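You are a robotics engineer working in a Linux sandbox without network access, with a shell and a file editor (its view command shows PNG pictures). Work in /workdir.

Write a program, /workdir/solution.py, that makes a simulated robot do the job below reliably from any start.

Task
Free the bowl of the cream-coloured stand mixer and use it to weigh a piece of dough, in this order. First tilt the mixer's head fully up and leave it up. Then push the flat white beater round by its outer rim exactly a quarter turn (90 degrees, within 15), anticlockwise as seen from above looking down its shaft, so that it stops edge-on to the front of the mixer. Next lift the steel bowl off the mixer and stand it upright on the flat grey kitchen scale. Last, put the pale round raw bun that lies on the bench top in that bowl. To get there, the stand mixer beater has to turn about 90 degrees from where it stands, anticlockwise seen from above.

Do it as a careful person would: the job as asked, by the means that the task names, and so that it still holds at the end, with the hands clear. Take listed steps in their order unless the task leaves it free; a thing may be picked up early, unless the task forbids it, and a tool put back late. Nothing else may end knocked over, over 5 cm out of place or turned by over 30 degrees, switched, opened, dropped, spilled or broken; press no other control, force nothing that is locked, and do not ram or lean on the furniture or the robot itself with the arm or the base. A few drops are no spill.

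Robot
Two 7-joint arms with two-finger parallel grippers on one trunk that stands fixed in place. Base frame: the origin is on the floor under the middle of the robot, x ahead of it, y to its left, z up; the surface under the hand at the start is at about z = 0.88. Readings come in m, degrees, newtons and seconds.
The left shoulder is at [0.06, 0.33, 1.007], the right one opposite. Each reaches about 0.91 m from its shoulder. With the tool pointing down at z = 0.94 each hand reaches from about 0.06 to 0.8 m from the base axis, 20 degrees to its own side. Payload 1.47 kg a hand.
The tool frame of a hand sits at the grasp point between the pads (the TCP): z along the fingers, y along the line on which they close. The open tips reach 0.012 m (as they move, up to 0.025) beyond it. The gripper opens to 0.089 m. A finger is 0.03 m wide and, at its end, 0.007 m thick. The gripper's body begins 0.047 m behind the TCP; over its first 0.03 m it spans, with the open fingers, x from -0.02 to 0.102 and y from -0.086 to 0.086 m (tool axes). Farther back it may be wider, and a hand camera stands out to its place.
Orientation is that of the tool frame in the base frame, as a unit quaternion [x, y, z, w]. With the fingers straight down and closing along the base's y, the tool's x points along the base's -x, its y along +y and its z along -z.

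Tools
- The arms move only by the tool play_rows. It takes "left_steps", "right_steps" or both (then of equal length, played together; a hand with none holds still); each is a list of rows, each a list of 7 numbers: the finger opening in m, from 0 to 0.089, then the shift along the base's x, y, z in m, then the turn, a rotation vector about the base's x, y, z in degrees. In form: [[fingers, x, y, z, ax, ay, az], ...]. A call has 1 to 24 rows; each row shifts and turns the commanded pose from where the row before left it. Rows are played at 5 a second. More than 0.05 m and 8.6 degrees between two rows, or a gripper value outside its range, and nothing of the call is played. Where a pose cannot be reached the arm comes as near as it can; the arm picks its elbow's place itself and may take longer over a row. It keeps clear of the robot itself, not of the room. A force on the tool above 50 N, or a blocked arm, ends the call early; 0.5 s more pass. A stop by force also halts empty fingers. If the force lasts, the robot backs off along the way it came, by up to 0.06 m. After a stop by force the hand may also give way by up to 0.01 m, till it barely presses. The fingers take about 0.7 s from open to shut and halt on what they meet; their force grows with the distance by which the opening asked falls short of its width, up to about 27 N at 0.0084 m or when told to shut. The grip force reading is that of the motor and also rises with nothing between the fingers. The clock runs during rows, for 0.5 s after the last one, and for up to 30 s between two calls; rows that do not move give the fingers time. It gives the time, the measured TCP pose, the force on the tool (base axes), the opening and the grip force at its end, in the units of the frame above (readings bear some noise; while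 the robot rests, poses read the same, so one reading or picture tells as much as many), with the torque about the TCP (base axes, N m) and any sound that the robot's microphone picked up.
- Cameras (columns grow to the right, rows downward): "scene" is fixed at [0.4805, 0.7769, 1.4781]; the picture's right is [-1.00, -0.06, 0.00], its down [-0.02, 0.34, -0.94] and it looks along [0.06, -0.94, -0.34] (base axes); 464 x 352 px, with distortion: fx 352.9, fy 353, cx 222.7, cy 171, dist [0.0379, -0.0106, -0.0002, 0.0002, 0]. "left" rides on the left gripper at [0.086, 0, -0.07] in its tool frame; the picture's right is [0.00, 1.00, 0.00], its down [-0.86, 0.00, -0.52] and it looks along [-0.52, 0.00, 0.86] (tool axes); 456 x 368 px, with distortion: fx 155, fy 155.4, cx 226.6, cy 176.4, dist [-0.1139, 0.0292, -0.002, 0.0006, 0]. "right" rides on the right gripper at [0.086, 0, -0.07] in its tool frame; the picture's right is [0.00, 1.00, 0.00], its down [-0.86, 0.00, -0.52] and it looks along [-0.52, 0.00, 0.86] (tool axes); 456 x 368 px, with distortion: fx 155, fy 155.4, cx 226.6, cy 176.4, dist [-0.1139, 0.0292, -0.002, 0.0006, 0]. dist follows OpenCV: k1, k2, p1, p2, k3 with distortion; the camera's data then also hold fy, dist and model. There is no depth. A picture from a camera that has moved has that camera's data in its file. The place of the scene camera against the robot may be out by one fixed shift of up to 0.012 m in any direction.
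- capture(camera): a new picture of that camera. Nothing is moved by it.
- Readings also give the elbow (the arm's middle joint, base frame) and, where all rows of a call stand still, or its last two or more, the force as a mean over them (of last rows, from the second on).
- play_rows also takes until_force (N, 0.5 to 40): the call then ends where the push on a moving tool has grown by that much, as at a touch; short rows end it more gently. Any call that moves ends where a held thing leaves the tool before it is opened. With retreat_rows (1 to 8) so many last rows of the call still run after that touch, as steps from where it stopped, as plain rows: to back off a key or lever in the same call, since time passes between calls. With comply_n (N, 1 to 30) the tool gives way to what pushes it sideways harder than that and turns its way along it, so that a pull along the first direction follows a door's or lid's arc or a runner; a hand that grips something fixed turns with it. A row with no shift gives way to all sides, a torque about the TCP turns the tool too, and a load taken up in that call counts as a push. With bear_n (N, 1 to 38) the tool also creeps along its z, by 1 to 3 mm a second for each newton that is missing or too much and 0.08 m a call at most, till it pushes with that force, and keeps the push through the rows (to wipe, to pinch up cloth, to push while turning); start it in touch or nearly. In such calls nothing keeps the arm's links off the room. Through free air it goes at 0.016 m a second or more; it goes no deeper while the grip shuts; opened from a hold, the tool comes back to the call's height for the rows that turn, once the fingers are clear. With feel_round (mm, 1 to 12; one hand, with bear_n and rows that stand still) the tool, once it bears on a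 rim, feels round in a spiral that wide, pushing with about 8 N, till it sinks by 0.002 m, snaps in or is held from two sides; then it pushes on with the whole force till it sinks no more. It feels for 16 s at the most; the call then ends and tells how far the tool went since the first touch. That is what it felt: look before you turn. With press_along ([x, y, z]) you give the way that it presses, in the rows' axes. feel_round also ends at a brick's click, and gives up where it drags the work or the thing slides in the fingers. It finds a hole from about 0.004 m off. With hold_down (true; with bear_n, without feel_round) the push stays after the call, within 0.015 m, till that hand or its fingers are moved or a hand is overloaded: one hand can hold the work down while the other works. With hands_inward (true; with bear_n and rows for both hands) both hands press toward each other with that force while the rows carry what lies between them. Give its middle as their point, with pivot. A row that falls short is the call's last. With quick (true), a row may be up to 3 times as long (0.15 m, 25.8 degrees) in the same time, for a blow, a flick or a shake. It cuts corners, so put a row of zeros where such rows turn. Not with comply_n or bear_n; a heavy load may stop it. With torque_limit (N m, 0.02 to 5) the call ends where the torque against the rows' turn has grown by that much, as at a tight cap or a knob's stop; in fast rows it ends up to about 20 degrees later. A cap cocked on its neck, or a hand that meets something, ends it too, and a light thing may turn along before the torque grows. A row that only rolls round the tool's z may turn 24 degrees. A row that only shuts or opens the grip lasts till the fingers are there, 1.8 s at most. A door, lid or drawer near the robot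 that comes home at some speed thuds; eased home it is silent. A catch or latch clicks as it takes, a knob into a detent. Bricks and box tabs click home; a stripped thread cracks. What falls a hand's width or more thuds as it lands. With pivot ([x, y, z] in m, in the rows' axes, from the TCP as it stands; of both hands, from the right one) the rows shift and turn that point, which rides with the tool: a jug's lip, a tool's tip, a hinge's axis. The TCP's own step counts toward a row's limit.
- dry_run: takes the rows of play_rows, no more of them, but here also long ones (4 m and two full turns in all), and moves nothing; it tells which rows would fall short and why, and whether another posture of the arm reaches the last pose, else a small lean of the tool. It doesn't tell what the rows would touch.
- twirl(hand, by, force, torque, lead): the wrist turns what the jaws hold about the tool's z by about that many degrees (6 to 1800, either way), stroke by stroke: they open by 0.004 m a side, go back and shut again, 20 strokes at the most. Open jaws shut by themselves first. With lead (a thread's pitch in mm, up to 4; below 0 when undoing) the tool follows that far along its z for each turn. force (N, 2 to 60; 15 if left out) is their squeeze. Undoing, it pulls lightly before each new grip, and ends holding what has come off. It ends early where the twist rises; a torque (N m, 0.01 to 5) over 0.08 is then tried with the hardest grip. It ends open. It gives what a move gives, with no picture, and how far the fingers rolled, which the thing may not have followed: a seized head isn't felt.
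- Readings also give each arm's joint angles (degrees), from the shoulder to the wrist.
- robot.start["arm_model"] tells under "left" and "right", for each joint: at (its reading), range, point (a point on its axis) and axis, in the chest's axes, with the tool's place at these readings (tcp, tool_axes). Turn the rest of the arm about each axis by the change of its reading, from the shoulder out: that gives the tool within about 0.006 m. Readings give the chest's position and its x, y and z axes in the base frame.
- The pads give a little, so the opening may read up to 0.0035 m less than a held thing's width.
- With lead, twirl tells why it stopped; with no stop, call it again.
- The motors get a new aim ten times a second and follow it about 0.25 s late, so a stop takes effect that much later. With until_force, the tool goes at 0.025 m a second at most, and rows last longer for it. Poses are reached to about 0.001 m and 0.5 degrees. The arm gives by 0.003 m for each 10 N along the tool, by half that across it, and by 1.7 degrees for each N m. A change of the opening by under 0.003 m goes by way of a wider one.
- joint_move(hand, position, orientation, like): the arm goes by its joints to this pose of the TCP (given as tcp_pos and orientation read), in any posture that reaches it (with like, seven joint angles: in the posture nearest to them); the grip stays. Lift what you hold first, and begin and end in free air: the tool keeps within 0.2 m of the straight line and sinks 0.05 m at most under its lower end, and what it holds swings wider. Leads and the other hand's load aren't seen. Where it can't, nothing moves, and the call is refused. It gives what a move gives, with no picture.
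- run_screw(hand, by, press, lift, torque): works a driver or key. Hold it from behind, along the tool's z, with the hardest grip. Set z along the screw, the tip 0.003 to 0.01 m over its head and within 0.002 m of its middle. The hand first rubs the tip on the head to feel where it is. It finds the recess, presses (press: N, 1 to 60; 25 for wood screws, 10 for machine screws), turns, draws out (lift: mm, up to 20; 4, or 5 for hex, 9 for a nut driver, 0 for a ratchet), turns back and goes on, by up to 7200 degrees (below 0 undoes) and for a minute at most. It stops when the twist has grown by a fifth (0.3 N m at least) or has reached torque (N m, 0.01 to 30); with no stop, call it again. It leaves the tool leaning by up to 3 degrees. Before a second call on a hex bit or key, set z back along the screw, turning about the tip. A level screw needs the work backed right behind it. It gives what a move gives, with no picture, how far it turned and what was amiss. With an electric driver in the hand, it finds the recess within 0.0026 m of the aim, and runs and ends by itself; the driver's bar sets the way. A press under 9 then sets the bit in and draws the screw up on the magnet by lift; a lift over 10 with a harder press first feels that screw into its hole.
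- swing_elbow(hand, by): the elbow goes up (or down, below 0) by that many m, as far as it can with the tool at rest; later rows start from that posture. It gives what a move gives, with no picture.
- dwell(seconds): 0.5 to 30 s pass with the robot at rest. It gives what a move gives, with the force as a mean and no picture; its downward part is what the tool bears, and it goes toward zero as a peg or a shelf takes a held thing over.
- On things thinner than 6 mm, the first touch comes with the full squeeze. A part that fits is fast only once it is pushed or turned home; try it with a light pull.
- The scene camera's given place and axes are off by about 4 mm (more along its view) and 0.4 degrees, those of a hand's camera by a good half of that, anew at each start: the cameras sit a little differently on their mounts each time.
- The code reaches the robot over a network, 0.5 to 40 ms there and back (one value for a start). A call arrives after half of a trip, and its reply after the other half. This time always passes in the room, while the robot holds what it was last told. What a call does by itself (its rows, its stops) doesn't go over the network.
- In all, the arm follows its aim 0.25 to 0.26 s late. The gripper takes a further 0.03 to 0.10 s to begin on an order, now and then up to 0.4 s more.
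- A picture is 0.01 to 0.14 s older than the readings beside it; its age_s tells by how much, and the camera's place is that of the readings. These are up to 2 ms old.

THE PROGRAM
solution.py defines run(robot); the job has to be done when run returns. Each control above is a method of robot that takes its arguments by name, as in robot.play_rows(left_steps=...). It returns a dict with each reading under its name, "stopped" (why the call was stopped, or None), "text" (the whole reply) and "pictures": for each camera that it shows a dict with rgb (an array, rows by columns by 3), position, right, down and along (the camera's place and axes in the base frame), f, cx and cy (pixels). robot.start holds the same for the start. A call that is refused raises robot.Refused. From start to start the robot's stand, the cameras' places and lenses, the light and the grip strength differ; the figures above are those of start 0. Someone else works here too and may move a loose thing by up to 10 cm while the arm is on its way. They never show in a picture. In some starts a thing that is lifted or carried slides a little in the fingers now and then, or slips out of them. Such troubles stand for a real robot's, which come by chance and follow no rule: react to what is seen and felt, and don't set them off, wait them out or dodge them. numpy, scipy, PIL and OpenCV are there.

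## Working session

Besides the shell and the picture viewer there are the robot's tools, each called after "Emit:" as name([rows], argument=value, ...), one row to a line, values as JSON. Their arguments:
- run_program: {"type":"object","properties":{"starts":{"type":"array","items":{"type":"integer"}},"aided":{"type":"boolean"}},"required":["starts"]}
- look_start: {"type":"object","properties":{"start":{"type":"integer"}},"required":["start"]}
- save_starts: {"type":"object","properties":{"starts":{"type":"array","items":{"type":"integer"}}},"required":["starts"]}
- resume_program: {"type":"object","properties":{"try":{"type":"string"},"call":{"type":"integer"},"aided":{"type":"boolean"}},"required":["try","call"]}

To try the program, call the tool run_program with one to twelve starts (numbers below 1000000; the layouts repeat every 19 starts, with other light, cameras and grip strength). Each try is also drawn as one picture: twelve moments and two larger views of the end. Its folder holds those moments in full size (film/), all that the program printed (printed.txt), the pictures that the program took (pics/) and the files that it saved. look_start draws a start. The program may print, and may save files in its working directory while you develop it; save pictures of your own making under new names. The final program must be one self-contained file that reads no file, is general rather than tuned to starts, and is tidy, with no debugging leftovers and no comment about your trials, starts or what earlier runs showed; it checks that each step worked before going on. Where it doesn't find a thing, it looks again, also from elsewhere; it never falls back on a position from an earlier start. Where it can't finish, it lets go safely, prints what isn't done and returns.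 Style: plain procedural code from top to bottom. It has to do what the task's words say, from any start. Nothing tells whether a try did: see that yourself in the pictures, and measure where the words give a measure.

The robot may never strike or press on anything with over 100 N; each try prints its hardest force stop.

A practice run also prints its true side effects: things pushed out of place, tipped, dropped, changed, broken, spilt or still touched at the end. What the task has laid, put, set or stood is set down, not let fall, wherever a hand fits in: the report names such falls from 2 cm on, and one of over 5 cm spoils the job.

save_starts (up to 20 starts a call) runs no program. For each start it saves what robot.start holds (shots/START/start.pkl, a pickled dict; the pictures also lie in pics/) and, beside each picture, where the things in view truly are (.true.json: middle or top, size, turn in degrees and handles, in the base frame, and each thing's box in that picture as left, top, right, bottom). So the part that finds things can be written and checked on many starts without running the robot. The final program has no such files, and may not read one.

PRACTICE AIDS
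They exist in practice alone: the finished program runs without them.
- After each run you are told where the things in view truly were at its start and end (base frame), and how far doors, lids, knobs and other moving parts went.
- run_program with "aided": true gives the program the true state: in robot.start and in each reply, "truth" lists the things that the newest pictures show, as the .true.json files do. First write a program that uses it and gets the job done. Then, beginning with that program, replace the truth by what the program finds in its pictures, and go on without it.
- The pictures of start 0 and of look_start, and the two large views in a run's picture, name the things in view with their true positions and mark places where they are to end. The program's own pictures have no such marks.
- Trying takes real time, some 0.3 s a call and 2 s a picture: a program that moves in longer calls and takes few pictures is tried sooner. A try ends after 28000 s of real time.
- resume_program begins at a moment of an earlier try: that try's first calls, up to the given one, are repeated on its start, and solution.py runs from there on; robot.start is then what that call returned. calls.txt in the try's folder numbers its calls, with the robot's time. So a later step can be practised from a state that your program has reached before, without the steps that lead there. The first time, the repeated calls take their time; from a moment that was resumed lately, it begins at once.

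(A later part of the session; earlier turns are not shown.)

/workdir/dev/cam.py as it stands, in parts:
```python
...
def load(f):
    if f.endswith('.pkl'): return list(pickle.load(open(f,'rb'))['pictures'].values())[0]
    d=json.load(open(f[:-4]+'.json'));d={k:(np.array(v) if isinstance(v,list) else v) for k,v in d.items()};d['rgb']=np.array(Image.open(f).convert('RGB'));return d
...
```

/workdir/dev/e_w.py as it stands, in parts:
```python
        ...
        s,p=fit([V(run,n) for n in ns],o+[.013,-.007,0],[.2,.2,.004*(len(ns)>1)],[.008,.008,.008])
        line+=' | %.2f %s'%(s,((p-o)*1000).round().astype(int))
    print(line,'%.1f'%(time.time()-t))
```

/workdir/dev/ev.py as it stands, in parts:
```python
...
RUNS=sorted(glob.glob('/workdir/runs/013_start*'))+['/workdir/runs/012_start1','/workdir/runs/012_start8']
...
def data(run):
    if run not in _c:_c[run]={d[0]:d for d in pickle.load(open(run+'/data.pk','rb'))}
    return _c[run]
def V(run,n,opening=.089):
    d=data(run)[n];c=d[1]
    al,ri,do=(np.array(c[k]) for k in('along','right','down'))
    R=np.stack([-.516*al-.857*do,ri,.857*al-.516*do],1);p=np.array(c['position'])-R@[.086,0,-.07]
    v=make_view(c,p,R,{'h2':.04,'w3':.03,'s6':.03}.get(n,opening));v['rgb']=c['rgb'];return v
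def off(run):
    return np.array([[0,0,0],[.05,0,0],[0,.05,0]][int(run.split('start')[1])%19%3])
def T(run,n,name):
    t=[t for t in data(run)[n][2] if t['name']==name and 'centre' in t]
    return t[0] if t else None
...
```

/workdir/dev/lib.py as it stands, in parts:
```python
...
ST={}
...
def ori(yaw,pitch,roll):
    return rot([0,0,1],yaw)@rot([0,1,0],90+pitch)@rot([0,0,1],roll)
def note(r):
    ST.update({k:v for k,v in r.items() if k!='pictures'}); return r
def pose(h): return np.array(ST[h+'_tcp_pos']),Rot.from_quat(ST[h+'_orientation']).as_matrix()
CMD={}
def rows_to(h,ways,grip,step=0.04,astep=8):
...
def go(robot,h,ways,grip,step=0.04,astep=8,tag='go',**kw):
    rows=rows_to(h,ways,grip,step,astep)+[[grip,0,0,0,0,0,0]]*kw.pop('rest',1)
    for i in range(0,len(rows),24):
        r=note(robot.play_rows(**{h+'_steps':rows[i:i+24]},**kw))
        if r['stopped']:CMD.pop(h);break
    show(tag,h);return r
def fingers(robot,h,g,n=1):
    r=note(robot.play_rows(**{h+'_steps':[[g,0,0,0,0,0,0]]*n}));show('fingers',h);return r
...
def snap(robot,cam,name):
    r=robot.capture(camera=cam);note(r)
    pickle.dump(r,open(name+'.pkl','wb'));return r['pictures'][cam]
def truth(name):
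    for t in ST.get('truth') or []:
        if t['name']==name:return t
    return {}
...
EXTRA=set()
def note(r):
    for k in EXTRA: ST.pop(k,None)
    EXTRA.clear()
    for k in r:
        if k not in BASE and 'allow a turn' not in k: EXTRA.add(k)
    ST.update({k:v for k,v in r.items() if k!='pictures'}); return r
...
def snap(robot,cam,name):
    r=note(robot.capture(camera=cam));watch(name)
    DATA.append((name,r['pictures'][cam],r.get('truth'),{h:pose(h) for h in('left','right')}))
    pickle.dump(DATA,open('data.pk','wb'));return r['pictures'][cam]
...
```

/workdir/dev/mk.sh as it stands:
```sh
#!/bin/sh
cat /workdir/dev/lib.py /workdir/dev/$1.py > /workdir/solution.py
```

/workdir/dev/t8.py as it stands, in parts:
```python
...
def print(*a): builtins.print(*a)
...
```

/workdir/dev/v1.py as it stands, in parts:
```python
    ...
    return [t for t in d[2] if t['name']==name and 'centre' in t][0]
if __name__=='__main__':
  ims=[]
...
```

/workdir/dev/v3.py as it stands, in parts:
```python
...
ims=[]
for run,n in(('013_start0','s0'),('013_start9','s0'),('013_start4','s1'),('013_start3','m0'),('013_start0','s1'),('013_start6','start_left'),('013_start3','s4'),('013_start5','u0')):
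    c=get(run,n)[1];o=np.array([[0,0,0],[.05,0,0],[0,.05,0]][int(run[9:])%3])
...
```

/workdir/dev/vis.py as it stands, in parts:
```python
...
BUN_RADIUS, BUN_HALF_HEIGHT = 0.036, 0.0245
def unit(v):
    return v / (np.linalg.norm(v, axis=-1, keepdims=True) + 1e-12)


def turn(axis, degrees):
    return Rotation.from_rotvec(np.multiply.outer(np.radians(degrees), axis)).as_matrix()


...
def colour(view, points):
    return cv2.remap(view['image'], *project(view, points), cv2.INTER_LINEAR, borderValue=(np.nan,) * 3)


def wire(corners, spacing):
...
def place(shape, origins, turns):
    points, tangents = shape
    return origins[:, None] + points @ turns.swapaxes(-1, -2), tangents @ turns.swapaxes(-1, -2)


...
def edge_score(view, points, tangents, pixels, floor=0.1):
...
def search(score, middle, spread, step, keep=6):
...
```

View /workdir/m.png

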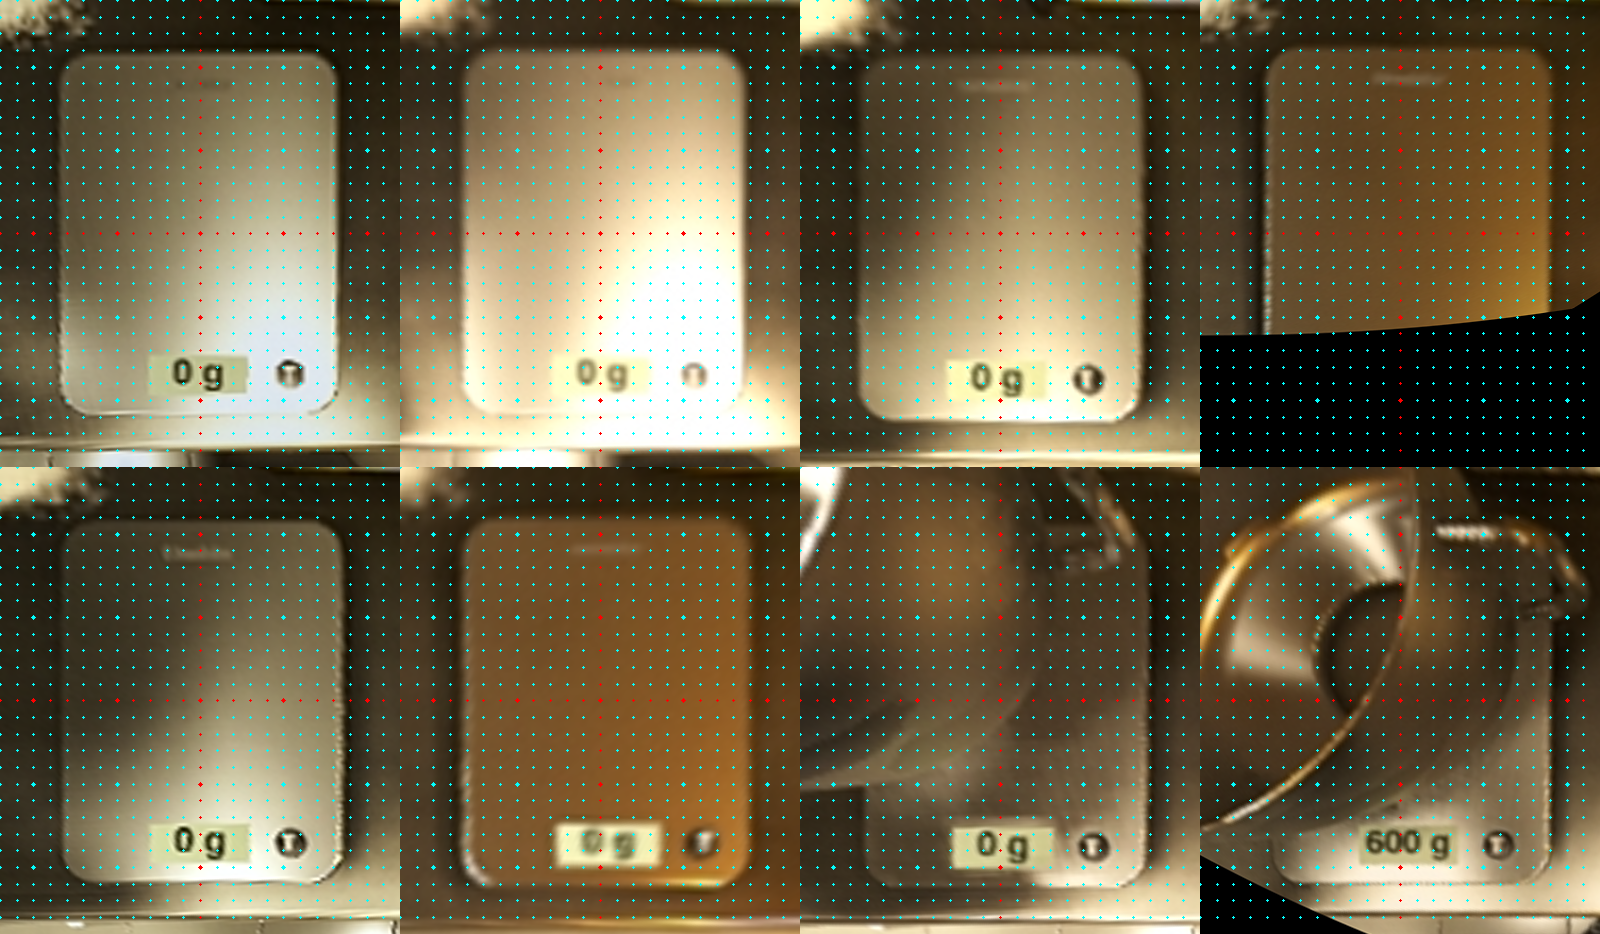

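```bash
cd /workdir/dev; cat > e_s.py <<'EOF'
from ev import *
def ring(n):
    a=np.linspace(0,2*np.pi,n,endpoint=False);return np.stack([np.cos(a),np.sin(a),0*a],1)
def rounded(mid,hx,hy,c,spacing):
    q=[(hx,hy-c),(hx-c,hy),(c-hx,hy),(-hx,hy-c),(-hx,c-hy),(c-hx,-hy),(hx-c,-hy),(hx,c-hy),(hx,hy-c)]
    return wire([(mid[0]+x,mid[1]+y,0) for x,y in q],spacing)
SCALE=tuple(np.vstack(x) for x in zip(rounded((0,0),.109,.084,.012,.016),rounded((-.086,0),.012,.03,.001,.012),rounded((-.086,-.055),.009,.009,.005,.01)))
def fit(views,mid,spread,step):
    def score(p,rough):
        P,Tn=place(SCALE,p[:,:3],turn(Z,p[:,3]))
        return np.mean([edge_score(v,P,Tn,3 if rough else 1.2,.12) for v in views],0)
    return search(score,mid,spread,step)
RING=ring(24)
def bun_score(v,c,rough):
    squash=np.array([1,1,BUN_HALF_HEIGHT/BUN_RADIUS])
    sight=(c-v['position'])/squash;d=np.linalg.norm(sight,axis=-1)[:,None,None]
    a=unit(np.cross(sight,v['down']));b=unit(np.cross(sight,a))
    out=(RING[:,:1]*a[:,None]+RING[:,1:2]*b[:,None])*squash*BUN_RADIUS*d/np.sqrt(np.maximum(d*d-BUN_RADIUS**2,1e-4))
    w=.3 if rough else .1
    core,inner,outer=(colour(v,c[:,None]+k*out).mean(-1) for k in(.4,1-w,1+w))
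    return np.nan_to_num(np.tanh(2*(np.minimum(inner,core)-outer))).mean(-1)
def fitb(views,mid,spread,step):
    return search(lambda p,r:np.mean([bun_score(v,p,r) for v in views],0),mid,spread,step)
if __name__=='__main__':
  for run in RUNS:
    o=np.array([.44,.01,.898])+off(run);t=time.time();line=run[-8:]
    for ns in(('start_left','start_right'),('s0','s1'),('s1',),('s4',),('s5',),('s5','s6'),('u0',)):
        if ns[0] not in data(run):continue
        s,p=fit([V(run,n) for n in ns],[.5,0,.898,3],[.18,.25,0,40],[.01,.01,.008,8])
        line+=' | %.2f %s %d'%(s,((p[:2]-o[:2])*1000).round().astype(int),p[3])
    print(line,'%.1f'%(time.time()-t))
  for run in RUNS:
    o=np.array([.45,-.2,.904])+off(run);t=time.time();line=run[-8:]
    for ns in(('start_left','start_right'),('s0','s1'),('s7',),('u0',),('u1',),('u0','u1'),('u6',)):
        if ns[0] not in data(run):continue
        if ns[0]=='u6':o=np.array(T(run,'u6','raw bun')['centre'])
        s,p=fitb([V(run,n) for n in ns],[.55,-.1,o[2]],[.25,.5,.008*(len(ns)>1)],[.008,.008,.008])
        line+=' | %.2f %s'%(s,((p-o)*1000).round().astype(int))
    print(line,'%.1f'%(time.time()-t))
EOF
python e_s.py
```

```text
3_start0 | 0.75 [-3  2] 0 | 0.78 [1 1] 0 | 0.81 [1 0] 0 | 0.64 [0 0] 0 | 0.55 [2 1] 0 | 0.44 [1 2] 0 | 0.50 [ 3 -1] 0 5.1
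_start10 | 0.64 [-2  0] 0 | 0.72 [0 1] 0 | 0.67 [ 0 -1] 0 | 0.61 [ 0 -1] 0 | 0.55 [-1  0] 0 | 0.54 [-2  0] 1 | 0.50 [2 0] 0 5.1
_start11 | 0.79 [-6 -2] 0 | 0.70 [-2  0] 0 | 0.76 [-2 -1] 0 | 0.67 [-3 -2] -1 | 0.56 [-2 -2] -1 | 0.49 [-3 -1] -1 | 0.43 [ 236 -273] -2 5.6
_start12 | 0.76 [0 0] 0 | 0.77 [2 1] 0 | 0.78 [2 0] 0 | 0.60 [ 2 -1] 0 | 0.43 [ 242 -277] -3 | 0.43 [-2  1] 1 | 0.45 [ 241 -274] -2 5.5
_start13 | 0.49 [ 2 -6] 0 | 0.69 [ 5 -5] 0 | 0.65 [ 4 -8] -1 | 0.60 [ 4 -9] -1 | 0.57 [ 5 -8] -1 | 0.39 [-1  3] 1 | 0.53 [ 6 -8] -1 4.6
3_start2 | 0.68 [-1 -3] 0 | 0.76 [ 2 -1] 0 | 0.81 [ 2 -2] 0 | 0.69 [ 0 -3] 0 | 0.60 [ 3 -2] 0 | 0.46 [1 0] 0 | 0.45 [3 0] 0 4.8
3_start3 | 0.71 [-2 -3] 0 | 0.76 [-2 -2] 0 | 0.81 [-2 -2] 0 | 0.58 [-3 -3] 0 | 0.41 [-2 -2] 0 | 0.48 [-1 -3] 0 | 0.37 [ 238 -253] -2 5.1
3_start4 | 0.70 [-3  0] 0 | 0.75 [-3  1] 0 | 0.68 [-2  1] 0 | 0.58 [-3  0] 0 | 0.56 [-1 -1] -1 | 0.58 [-3  1] 0 | 0.57 [-2  2] 0 5.2
3_start5 | 0.66 [-1 -7] 0 | 0.73 [ 1 -6] 0 | 0.79 [ 1 -7] -1 | 0.58 [ 0 -9] -1 | 0.59 [ 1 -7] 0 | 0.51 [ 1 -4] 0 | 0.48 [ 0 -5] 0 5.1
3_start6 | 0.75 [-3 -3] 0 | 0.75 [-3 -3] 0 | 0.78 [-3 -3] 0 | 0.59 [-3 -3] 0 | 0.37 [ 240 -245] -3 | 0.55 [-2 -3] 0 | 0.36 [ 225 -275] -2 5.3
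3_start7 | 0.69 [ 0 -8] 0 | 0.71 [ 1 -6] -1 | 0.66 [ 2 -8] -1 | 0.60 [ 1 -8] 0 | 0.59 [ 0 -6] 0 | 0.53 [ 0 -4] 1 | 0.58 [ 2 -6] 0 4.7
3_start9 | 0.76 [ 3 -1] 0 | 0.69 [ 2 -2] 0 | 0.76 [ 2 -2] 0 | 0.37 [ 243 -246] -3 2.8
2_start1 | 0.60 [-1 -6] -1 | 0.71 [-2 -5] 0 | 0.65 [-2 -5] 0 | 0.52 [-2 -7] 0 | 0.52 [-2 -5] 0 | 0.46 [-1 -3] 1 | 0.48 [-3 -4] 0 4.6
2_start8 | 0.77 [-3 -1] 0 | 0.73 [-3  1] 0 | 0.79 [-3  2] 0 | 0.63 [-3 -3] -1 | 0.59 [-2  0] 0 | 0.60 [-3  0] 0 | 0.41 [-2  1] 0 5.1
3_start0 | 0.96 [-3  3 -6] | 0.99 [ 1  2 -4] | 0.98 [-1  4  0] | 0.97 [0 1 0] | 0.99 [1 2 0] | 0.98 [ 2  1 -7] | 0.73 [ 1 -1  0] 1.1
_start10 | 0.91 [-5  0  0] | 0.97 [-2  2 -1] | 0.95 [-1  4  0] | 0.97 [-1  1  0] | 0.99 [-1  1  0] | 0.98 [ 0  1 -3] | 0.39 [ 0 -1  0] 1.1
_start11 | 0.96 [-7 -1  0] | 0.98 [-3  1 -3] | 0.98 [-4  2  0] | 0.96 [-3  1  0] | 0.99 [-2  2  0] | 0.97 [-1  1 -5] | 0.62 [-2 -2  0] 1.1
_start12 | 0.95 [-3 -1  0] | 0.98 [ 0  1 -1] | 0.98 [-1  1  0] | 0.98 [ 1 -1  0] | 0.99 [2 0 0] | 0.99 [ 1 -1 -2] | 0.56 [ 1 -1  0] 1.1
_start13 | 0.92 [-1 -3 -5] | 0.98 [ 2 -1 -4] | 0.94 [1 2 0] | 0.97 [ 2 -3  0] | 0.99 [ 0 -1  0] | 0.98 [ 3 -3 -8] | 0.51 [ 4 -3  0] 1.1
3_start2 | 0.94 [-3  0 -4] | 0.99 [ 0  1 -4] | 0.98 [-1  4  0] | 0.98 [0 1 0] | 0.99 [0 1 0] | 0.99 [ 1  0 -5] | 0.43 [1 0 0] 1.1
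3_start3 | 0.94 [-4 -3  2] | 0.99 [-4 -1 -1] | 0.98 [-4 -1  0] | 0.97 [-4 -1  0] | 0.99 [-3  0  0] | 0.98 [-3 -1 -3] | 0.53 [-2 -4  0] 1.1
3_start4 | 0.94 [-5  0  0] | 0.99 [-6  1  5] | 0.96 [-4 -1  0] | 0.98 [-2  2  0] | 0.99 [0 3 0] | 0.99 [-2  2  1] | 0.61 [-1  1  0] 1.1
3_start5 | 0.93 [-2 -4 -3] | 0.98 [ 0 -3 -4] | 0.98 [-2 -1  0] | 0.97 [-3 -3  0] | 0.99 [-2 -2  0] | 0.98 [-1 -3 -6] | 0.56 [ 1 -4  0] 1.1
3_start6 | 0.93 [-5 -3  1] | 0.98 [-4 -2 -1] | 0.98 [-5 -1  0] | 0.97 [-5 -1  0] | 0.99 [-4  0  0] | 0.98 [-4 -1 -3] | 0.55 [-2 -3  0] 1.1
3_start7 | 0.93 [-5 -6  1] | 0.99 [-2 -3 -5] | 0.97 [-3  0  0] | 0.97 [-2 -3  0] | 0.99 [-3 -3  0] | 0.98 [ 0 -4 -9] | 0.67 [-2  0  0] 1.1
3_start9 | 0.92 [ 2 -1 -3] | 0.97 [-2  0  1] 0.6
2_start1 | 0.88 [-1 -4 -4] | 0.97 [-5 -4  4] | 0.93 [-3 -5  0] | 0.96 [-4 -4  0] | 0.99 [-3 -2  0] | 0.97 [-4 -3  0] | 0.58 [-1 -6  0] 1.1
2_start8 | 0.96 [-6  0  1] | 0.98 [-3  1  0] | 0.98 [-3  1  0] | 0.96 [-2  1  0] | 0.99 [-1  1  0] | 0.98 [-2  1 -1] | 0.78 [-2 -1  0] 1.1
```

```bash
cd /workdir; tail -n 22 runs/013_start4/log.txt | cut -c1-200 | grep -v MOVED; python - <<'EOF'
import pickle
for s in range(19):
    d=pickle.load(open(f'/workdir/shots/{s}/start.pkl','rb'))
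    print(s,[round(x) for x in d['left_joint angles']],[round(x) for x in d['right_joint angles']],d['left_tcp_pos'],d['right_tcp_pos'])
EOF
cat > dev/t9.py <<'EOF'
import builtins
def print(*a): builtins.print(*a)
def show(tag,h):
    p,R=pose(h)
    print(tag,h[0],'t',ST['time'],'p',p.round(3),'F',ST.get(h+'_mean force',ST[h+'_ft_force']),'T',ST[h+'_torque'],'op',ST[h+'_opening'],ST[h+'_gripper_force'],np.round(ST[h+'_joint angles']).astype(int).tolist(),(ST['stopped'] or '')[:90],'SHORT' if 'out of reach' in ST['text'] else '',[v for k,v in truth('mixer bowl').items() if k in('centre','tilt','yaw')],[(k,ST[k]) for k in EXTRA if 'mean' not in k and 'stopped' not in k])
def run(robot):
    note(robot.start);L='left';Rr='right'
    for yaw in(-120,-90,-60,30,60,90,120):
        rows=rows_to(Rr,[([.45,-.2,1.05],ori(yaw/2,90,0)),([.45,-.2,1.0],ori(yaw,90,0)),([.45,-.2,.906],None)],.089,step=1,astep=90);CMD.clear()
        print(yaw,robot.dry_run(right_steps=rows)['text'][:250])
    snap(robot,L,'w2')
    B=[t for t in ST['truth'] if t['name']=='mixer bowl' and 'centre' in t][0]
    c=np.array(B['centre'])+[0,.018,0];c[2]=1.071
    R=ori(0,65,0);g=c+[0,.096,-.025]
    go(robot,L,[(g+[-.015,0,.06],R)],.03)
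    go(robot,L,[(g,R)],.03,step=.015,until_force=5)
    fingers(robot,L,0);fingers(robot,L,0,2)
    go(robot,L,[(g+[0,0,.014],R)],0,step=.005,rest=2,tag='lift')
    rows=[[0,-.005,0,0,0,0,0]]*3+[[.0068,-.005,0,0,0,0,0]]*3+[[0,-.005,0,0,0,0,0]]*8
    note(robot.play_rows(left_steps=rows,until_force=3));show('loose',L);CMD.clear()
    fingers(robot,L,0,3)
    for i in range(3):
        go(robot,L,[(pose(L)[0]+[0,0,.01],R)],0,step=.005,rest=3,tag='up')
EOF
sh dev/mk.sh t9
```

```text
   head 49.9 beater 90.5 bowl {'centre': [0.513, -0.007, 0.973], 'yaw': -88.0, 'tilt': 0, 'foot_top_z': [0.898, 1.048]}
go t 105.9 p [0.35  0.329 1.23 ] F [0.2, 0.2, 0.3] T [-0.02, 0.01, 0.02] op 0.0297 0.0 q [72, -61, -21, 116, -42, 104, -137]  {}
   head 49.9 beater 90.5 bowl {'centre': [0.513, -0.007, 0.973], 'yaw': -88.0, 'tilt': 0, 'foot_top_z': [0.898, 1.048]}
go t 108.1 p [ 0.533 -0.03   1.169] F [-0.5, -0.3, 0.3] T [0.04, -0.02, -0.01] op 0.0888 0.0 q [52, 29, -36, 47, 18, 108, -156]  {}
go t 109.9 p [ 0.501 -0.222  1.13 ] F [0.0, -0.5, 0.9] T [0.0, 0.0, 0.0] op 0.0888 0.1 q [57, 1, -45, 89, 3, 95, -148]  {}
go t 111.9 p [ 0.498 -0.2    0.985] F [0.7, 0.6, -0.5] T [0.01, 0.02, -0.02] op 0.0888 0.0 q [57, 0, -42, 113, 3, 71, -146]  {}
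go t 115.8 p [ 0.499 -0.2    0.906] F [0.3, 0.6, -0.1] T [0.0, -0.01, -0.01] op 0.0888 0.0 q [61, 7, -47, 121, 9, 59, -151]  {}
fingers t 117.4 p [ 0.499 -0.2    0.906] F [-0.3, -0.1, 1.1] T [0.03, 0.01, 0.01] op 0.0534 3.1 q [61, 7, -47, 121, 9, 59, -151]  {'left_mean force': [0.07, -0.07, -0.16], 'right_mean force': [0.22, -
blift t 118.9 p [ 0.499 -0.2    0.934] F [-0.5, 0.7, -1.3] T [0.0, -0.03, 0.02] op 0.0534 2.2 q [61, 4, -47, 118, 6, 63, -149]  {'left_mean force': [-0.2, -0.16, 0.06], 'right_mean force': [-0.08, -0.
bup t 121.5 p [ 0.5 -0.2  1.1] F [-0.4, 0.2, -0.3] T [-0.01, -0.03, -0.04] op 0.0534 2.0 q [59, 0, -44, 94, 3, 90, -145]  {'left_mean force': [-0.15, -0.23, 0.01], 'right_mean force': [-0.29, -0.21, -
bover t 124.4 p [0.509 0.009 1.1  ] F [0.0, 0.3, -0.5] T [0.0, -0.01, -0.02] op 0.0534 0.9 q [61, 24, -38, 67, 19, 95, -118]  {'left_mean force': [-0.05, 0.17, 0.17], 'right_mean force': [0.17, 0.24, 
bdown t 132.3 p [0.508 0.009 0.934] F [-0.5, 0.0, 1.0] T [0.01, 0.04, 0.0] op 0.0534 2.1 q [60, 28, -36, 90, 30, 77, -128]  {'left_mean force': [0.22, 0.03, -0.02], 'right_mean force': [-0.35, 0.0, 0.
   head 49.9 beater 90.5 bowl {'centre': [0.513, -0.007, 0.973], 'yaw': -88.0, 'tilt': 0, 'foot_top_z': [0.898, 1.048]}
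fingers t 133.9 p [0.508 0.009 0.934] F [-0.3, 0.5, 0.4] T [-0.03, -0.01, -0.02] op 0.0774 0.1 q [60, 28, -36, 90, 30, 77, -128]  {'left_mean force': [-0.02, 0.29, -0.01], 'right_mean force': [0.3, 0.
go t 137.0 p [0.507 0.008 1.099] F [-0.7, 0.2, 0.5] T [0.05, -0.01, -0.01] op 0.0774 0.0 q [62, 24, -39, 69, 19, 95, -118]  {}
go t 138.7 p [ 0.544 -0.03   1.167] F [0.2, -0.8, 0.1] T [-0.02, -0.03, 0.0] op 0.089 0.1 q [46, 33, -32, 41, 18, 110, -155]  {}
   head 49.9 beater 90.5 bowl {'centre': [0.512, -0.009, 0.973], 'yaw': -88.0, 'tilt': 0, 'foot_top_z': [0.898, 1.048]}
0 [87, -51, -33, 97, -31, 125, -134] [60, -40, -28, 99, -20, 116, -151] [0.327, 0.3302, 1.2295] [0.327, -0.33, 1.2294]
1 [87, -51, -33, 97, -31, 125, -134] [60, -40, -28, 99, -20, 116, -151] [0.3271, 0.3303, 1.2295] [0.3271, -0.33, 1.2294]
2 [87, -51, -33, 97, -31, 125, -134] [60, -40, -28, 99, -20, 116, -151] [0.3269, 0.3304, 1.2294] [0.3269, -0.3299, 1.2294]
3 [87, -51, -33, 97, -31, 125, -134] [60, -40, -28, 99, -20, 116, -151] [0.3271, 0.3304, 1.2296] [0.327, -0.3301, 1.2294]
4 [87, -51, -33, 97, -31, 125, -134] [60, -40, -28, 99, -20, 116, -151] [0.3271, 0.3304, 1.2295] [0.3271, -0.33, 1.2294]
5 [87, -51, -33, 97, -31, 125, -134] [60, -40, -28, 99, -20, 116, -151] [0.3269, 0.3303, 1.2294] [0.3269, -0.3302, 1.2293]
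6 [87, -51, -33, 97, -31, 125, -134] [60, -40, -28, 99, -20, 116, -151] [0.3273, 0.3303, 1.2295] [0.3269, -0.33, 1.2293]
7 [87, -51, -33, 97, -31, 125, -134] [60, -40, -28, 99, -20, 116, -151] [0.3271, 0.3303, 1.2296] [0.327, -0.33, 1.2293]
8 [-61, -40, 29, 99, 20, 116, 151] [60, -40, -28, 99, -20, 116, -151] [0.327, 0.33, 1.2296] [0.3269, -0.33, 1.2293]
9 [87, -51, -33, 97, -31, 125, -134] [60, -40, -28, 99, -20, 116, -151] [0.3271, 0.3303, 1.2296] [0.327, -0.33, 1.2295]
10 [87, -51, -33, 97, -31, 125, -134] [60, -40, -28, 99, -20, 116, -151] [0.3271, 0.3304, 1.2294] [0.3269, -0.33, 1.2293]
11 [87, -51, -33, 97, -31, 125, -134] [60, -40, -28, 99, -20, 116, -151] [0.327, 0.3301, 1.2294] [0.3271, -0.3299, 1.2296]
12 [87, -51, -33, 97, -31, 125, -134] [60, -40, -28, 99, -20, 116, -151] [0.327, 0.3303, 1.2295] [0.3271, -0.3299, 1.2295]
13 [87, -51, -33, 97, -31, 125, -134] [60, -40, -28, 99, -20, 116, -151] [0.3272, 0.3304, 1.2297] [0.3269, -0.3301, 1.2298]
14 [87, -51, -33, 97, -31, 125, -134] [60, -40, -28, 99, -20, 116, -151] [0.3269, 0.3303, 1.2294] [0.3271, -0.3301, 1.2294]
15 [87, -51, -33, 97, -31, 125, -134] [60, -40, -28, 99, -20, 116, -151] [0.3269, 0.3304, 1.2296] [0.3269, -0.33, 1.2294]
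16 [87, -51, -33, 97, -31, 125, -134] [60, -40, -28, 99, -20, 116, -151] [0.3271, 0.3304, 1.2294] [0.327, -0.33, 1.2293]
17 [-61, -40, 29, 99, 20, 116, 151] [60, -40, -28, 99, -20, 116, -151] [0.3269, 0.3301, 1.2296] [0.327, -0.3299, 1.2295]
18 [87, -51, -33, 97, -31, 125, -134] [60, -40, -28, 99, -20, 116, -151] [0.3271, 0.3302, 1.2294] [0.327, -0.3299, 1.2293]
```

Emit:
resume_program(try="runs/013_start9", call=59, aided=true)

```text
start 9: the program ran to its end; ended at 99 s after 18 calls; force stops 0; side effects: mixer bowl is still touched; picture: runs/017_start9/film.png
truly, at the start (base frame, m): stand mixer head middle [0.831, 0.14, 1.166], turned to -0.0 degrees (shut 0.0, open 50.0); stand mixer beater middle [0.75, 0.14, 1.011], turned to 0.0 degrees (shut 0.0, open 180.0); mixer bowl middle [0.75, 0.122, 0.996], turned -90.0 degrees; kitchen scale pan top [0.458, 0.01, 0.898], turned -90.0 degrees; raw bun middle [0.45, -0.2, 0.904]; microwave power dial middle [0.695, 0.392, 1.074], turned to 180.0 degrees (shut 0.0, open 180.0); tea towel middle [0.511, 0.51, 0.881], its own corners [[0.327, 0.649, 0.881], [0.325, 0.386, 0.881], [0.687, 0.377, 0.881], [0.69, 0.64, 0.881]], 100% lying open; kitchen scale tare button middle [0.354, -0.045, 0.899], slid to -0.0 (shut 0.0, open 0.002); kitchen cleaner bottle trigger middle [0.366, 0.758, 1.105], turned to -0.0 degrees (shut 0.0, open 20.0)
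truly, at the end (base frame, m): stand mixer head middle [0.916, 0.14, 1.242], turned to 49.9 degrees (shut 0.0, open 50.0); stand mixer beater middle [0.746, 0.14, 1.204], turned to 91.6 degrees (shut 0.0, open 180.0); mixer bowl middle [0.744, 0.126, 1.025], turned -87.0 degrees; kitchen scale pan top [0.458, 0.01, 0.898], turned -90.0 degrees; raw bun middle [0.45, -0.2, 0.904]; microwave power dial middle [0.695, 0.392, 1.074], turned to 180.0 degrees (shut 0.0, open 180.0); microwave timer dial middle [0.695, 0.392, 0.977], turned to 0.0 degrees (shut 0.0, open 300.0); stand mixer middle [0.82, 0.14, 0.992], turned -90.0 degrees; kitchen scale tare button middle [0.354, -0.045, 0.899], slid to -0.0 (shut 0.0, open 0.002); kitchen scale middle [0.44, 0.01, 0.889], turned -90.0 degrees; small baking tray middle [0.695, -0.18, 0.893], turned -92.0 degrees; microwave door middle [0.723, 0.621, 1.021], turned to 0.0 degrees (shut 0.0, open 100.0); tea towel middle [0.511, 0.51, 0.881], its own corners [[0.327, 0.649, 0.881], [0.325, 0.386, 0.881], [0.687, 0.377, 0.881], [0.69, 0.64, 0.881]], 100% lying open; stand mixer cord middle [1.054, 0.008, 0.936]
truly, parts that move: stand mixer head turns from 0 (shut) to 50 (open) degrees: -0 at the start, -0 to 49.9 on the way, 49.9 at the end; stand mixer beater turns from 0 (shut) to 180 (open) degrees: 0 at the start, 0 to 91.6 on the way, 91.6 at the end; microwave power dial turns from 0 (shut) to 180 (open) degrees: 180 at the start, 180 to 180 on the way, 180 at the end; kitchen scale tare button slides from 0 (shut) to 2 (open) mm: -0 at the start, -0 to -0 on the way, -0 at the end; kitchen cleaner bottle trigger turns from 0 (shut) to 20 (open) degrees: -0 at the start, -0 to -0 on the way, -0 at the end; microwave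 timer dial turns from 0 (shut) to 300 (open) degrees: 0 at the start, 0 to 0 on the way, 0 at the end; microwave door turns from 0 (shut) to 100 (open) degrees: 0 at the start, 0 to 0 on the way, 0 at the end
-120 every row is in reach
-90 every row is in reach
-60 every row is in reach
30 every row is in reach
60 every row is in reach
90 right hand would fall short: row 2, 3 (row 2: joint 7 at its end (1 is at the shoulder); short by 0.015 m and 14.0 degrees; another posture of the arm reaches the last pose)
120 right hand would fall short: row 2, 3 (row 2: joint 7 at its end (1 is at the shoulder); short by 0.035 m and 42.0 degrees; another posture of the arm reaches the last pose)
go l t 84.5 p [0.735 0.236 1.106] F [-0.1, 0.5, -0.3] T [-0.03, 0.02, 0.0] op 0.0296 0.1 [145, -44, -103, 70, -56, 75, -147]   [[0.75, 0.122, 0.996], -90.0, 0] []
go l t 87.7 p [0.751 0.236 1.046] F [-0.7, 0.4, -0.8] T [-0.02, 0.0, -0.01] op 0.0296 0.0 [144, -48, -106, 75, -60, 68, -144]   [[0.75, 0.122, 0.996], -90.0, 0] []
fingers l t 88.8 p [0.751 0.236 1.046] F [-0.54, -0.43, 0.01] T [0.02, -0.04, -0.07] op 0.0069 27.6 [144, -48, -105, 75, -60, 68, -144]   [[0.755, 0.121, 0.996], -87.0, 0] []
fingers l t 89.8 p [0.751 0.236 1.046] F [-0.72, -1.1, 0.39] T [-0.03, 0.15, -0.1] op 0.0069 27.9 [144, -48, -105, 75, -60, 68, -144]   [[0.755, 0.121, 0.996], -87.0, 0] []
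lift l t 91.5 p [0.752 0.236 1.057] F [0.09, 0.5, -0.78] T [0.6, 0.02, -0.01] op 0.0069 28.0 [146, -47, -105, 73, -60, 70, -145]   [[0.755, 0.122, 0.996], -88.0, 1] []
loose l t 92.7 p [0.743 0.236 1.06 ] F [0.3, 0.8, 0.2] T [-0.03, 0.04, -0.01] op 0.0185 1.8 [144, -46, -104, 75, -59, 70, -144] stopped in row 4 (left hand): the force on the tool changed by as much as was asked; the c  [[0.743, 0.125, 0.996], -89.0, 0] []
fingers l t 94.1 p [0.743 0.236 1.06 ] F [-0.98, 0.01, -0.15] T [0.03, -0.02, -0.15] op 0.0067 28.2 [143, -46, -104, 76, -59, 70, -145]   [[0.746, 0.121, 0.996], -88.0, 0] []
up l t 95.8 p [0.742 0.237 1.07 ] F [-0.13, -0.25, -5.79] T [0.59, 0.01, 0.02] op 0.0067 28.4 [143, -46, -103, 75, -59, 70, -145]   [[0.746, 0.123, 1.004], -87.0, 1] []
up l t 97.3 p [0.74  0.238 1.08 ] F [0.08, 0.03, -5.84] T [0.58, 0.03, 0.02] op 0.0067 27.9 [143, -45, -103, 74, -58, 71, -145]   [[0.745, 0.124, 1.015], -87.0, 0] []
up l t 99.1 p [0.739 0.24  1.09 ] F [-0.03, -0.11, -5.6] T [0.59, 0.04, 0.0] op 0.0067 27.9 [143, -45, -102, 73, -57, 73, -146]   [[0.744, 0.126, 1.025], -87.0, 0] []
```

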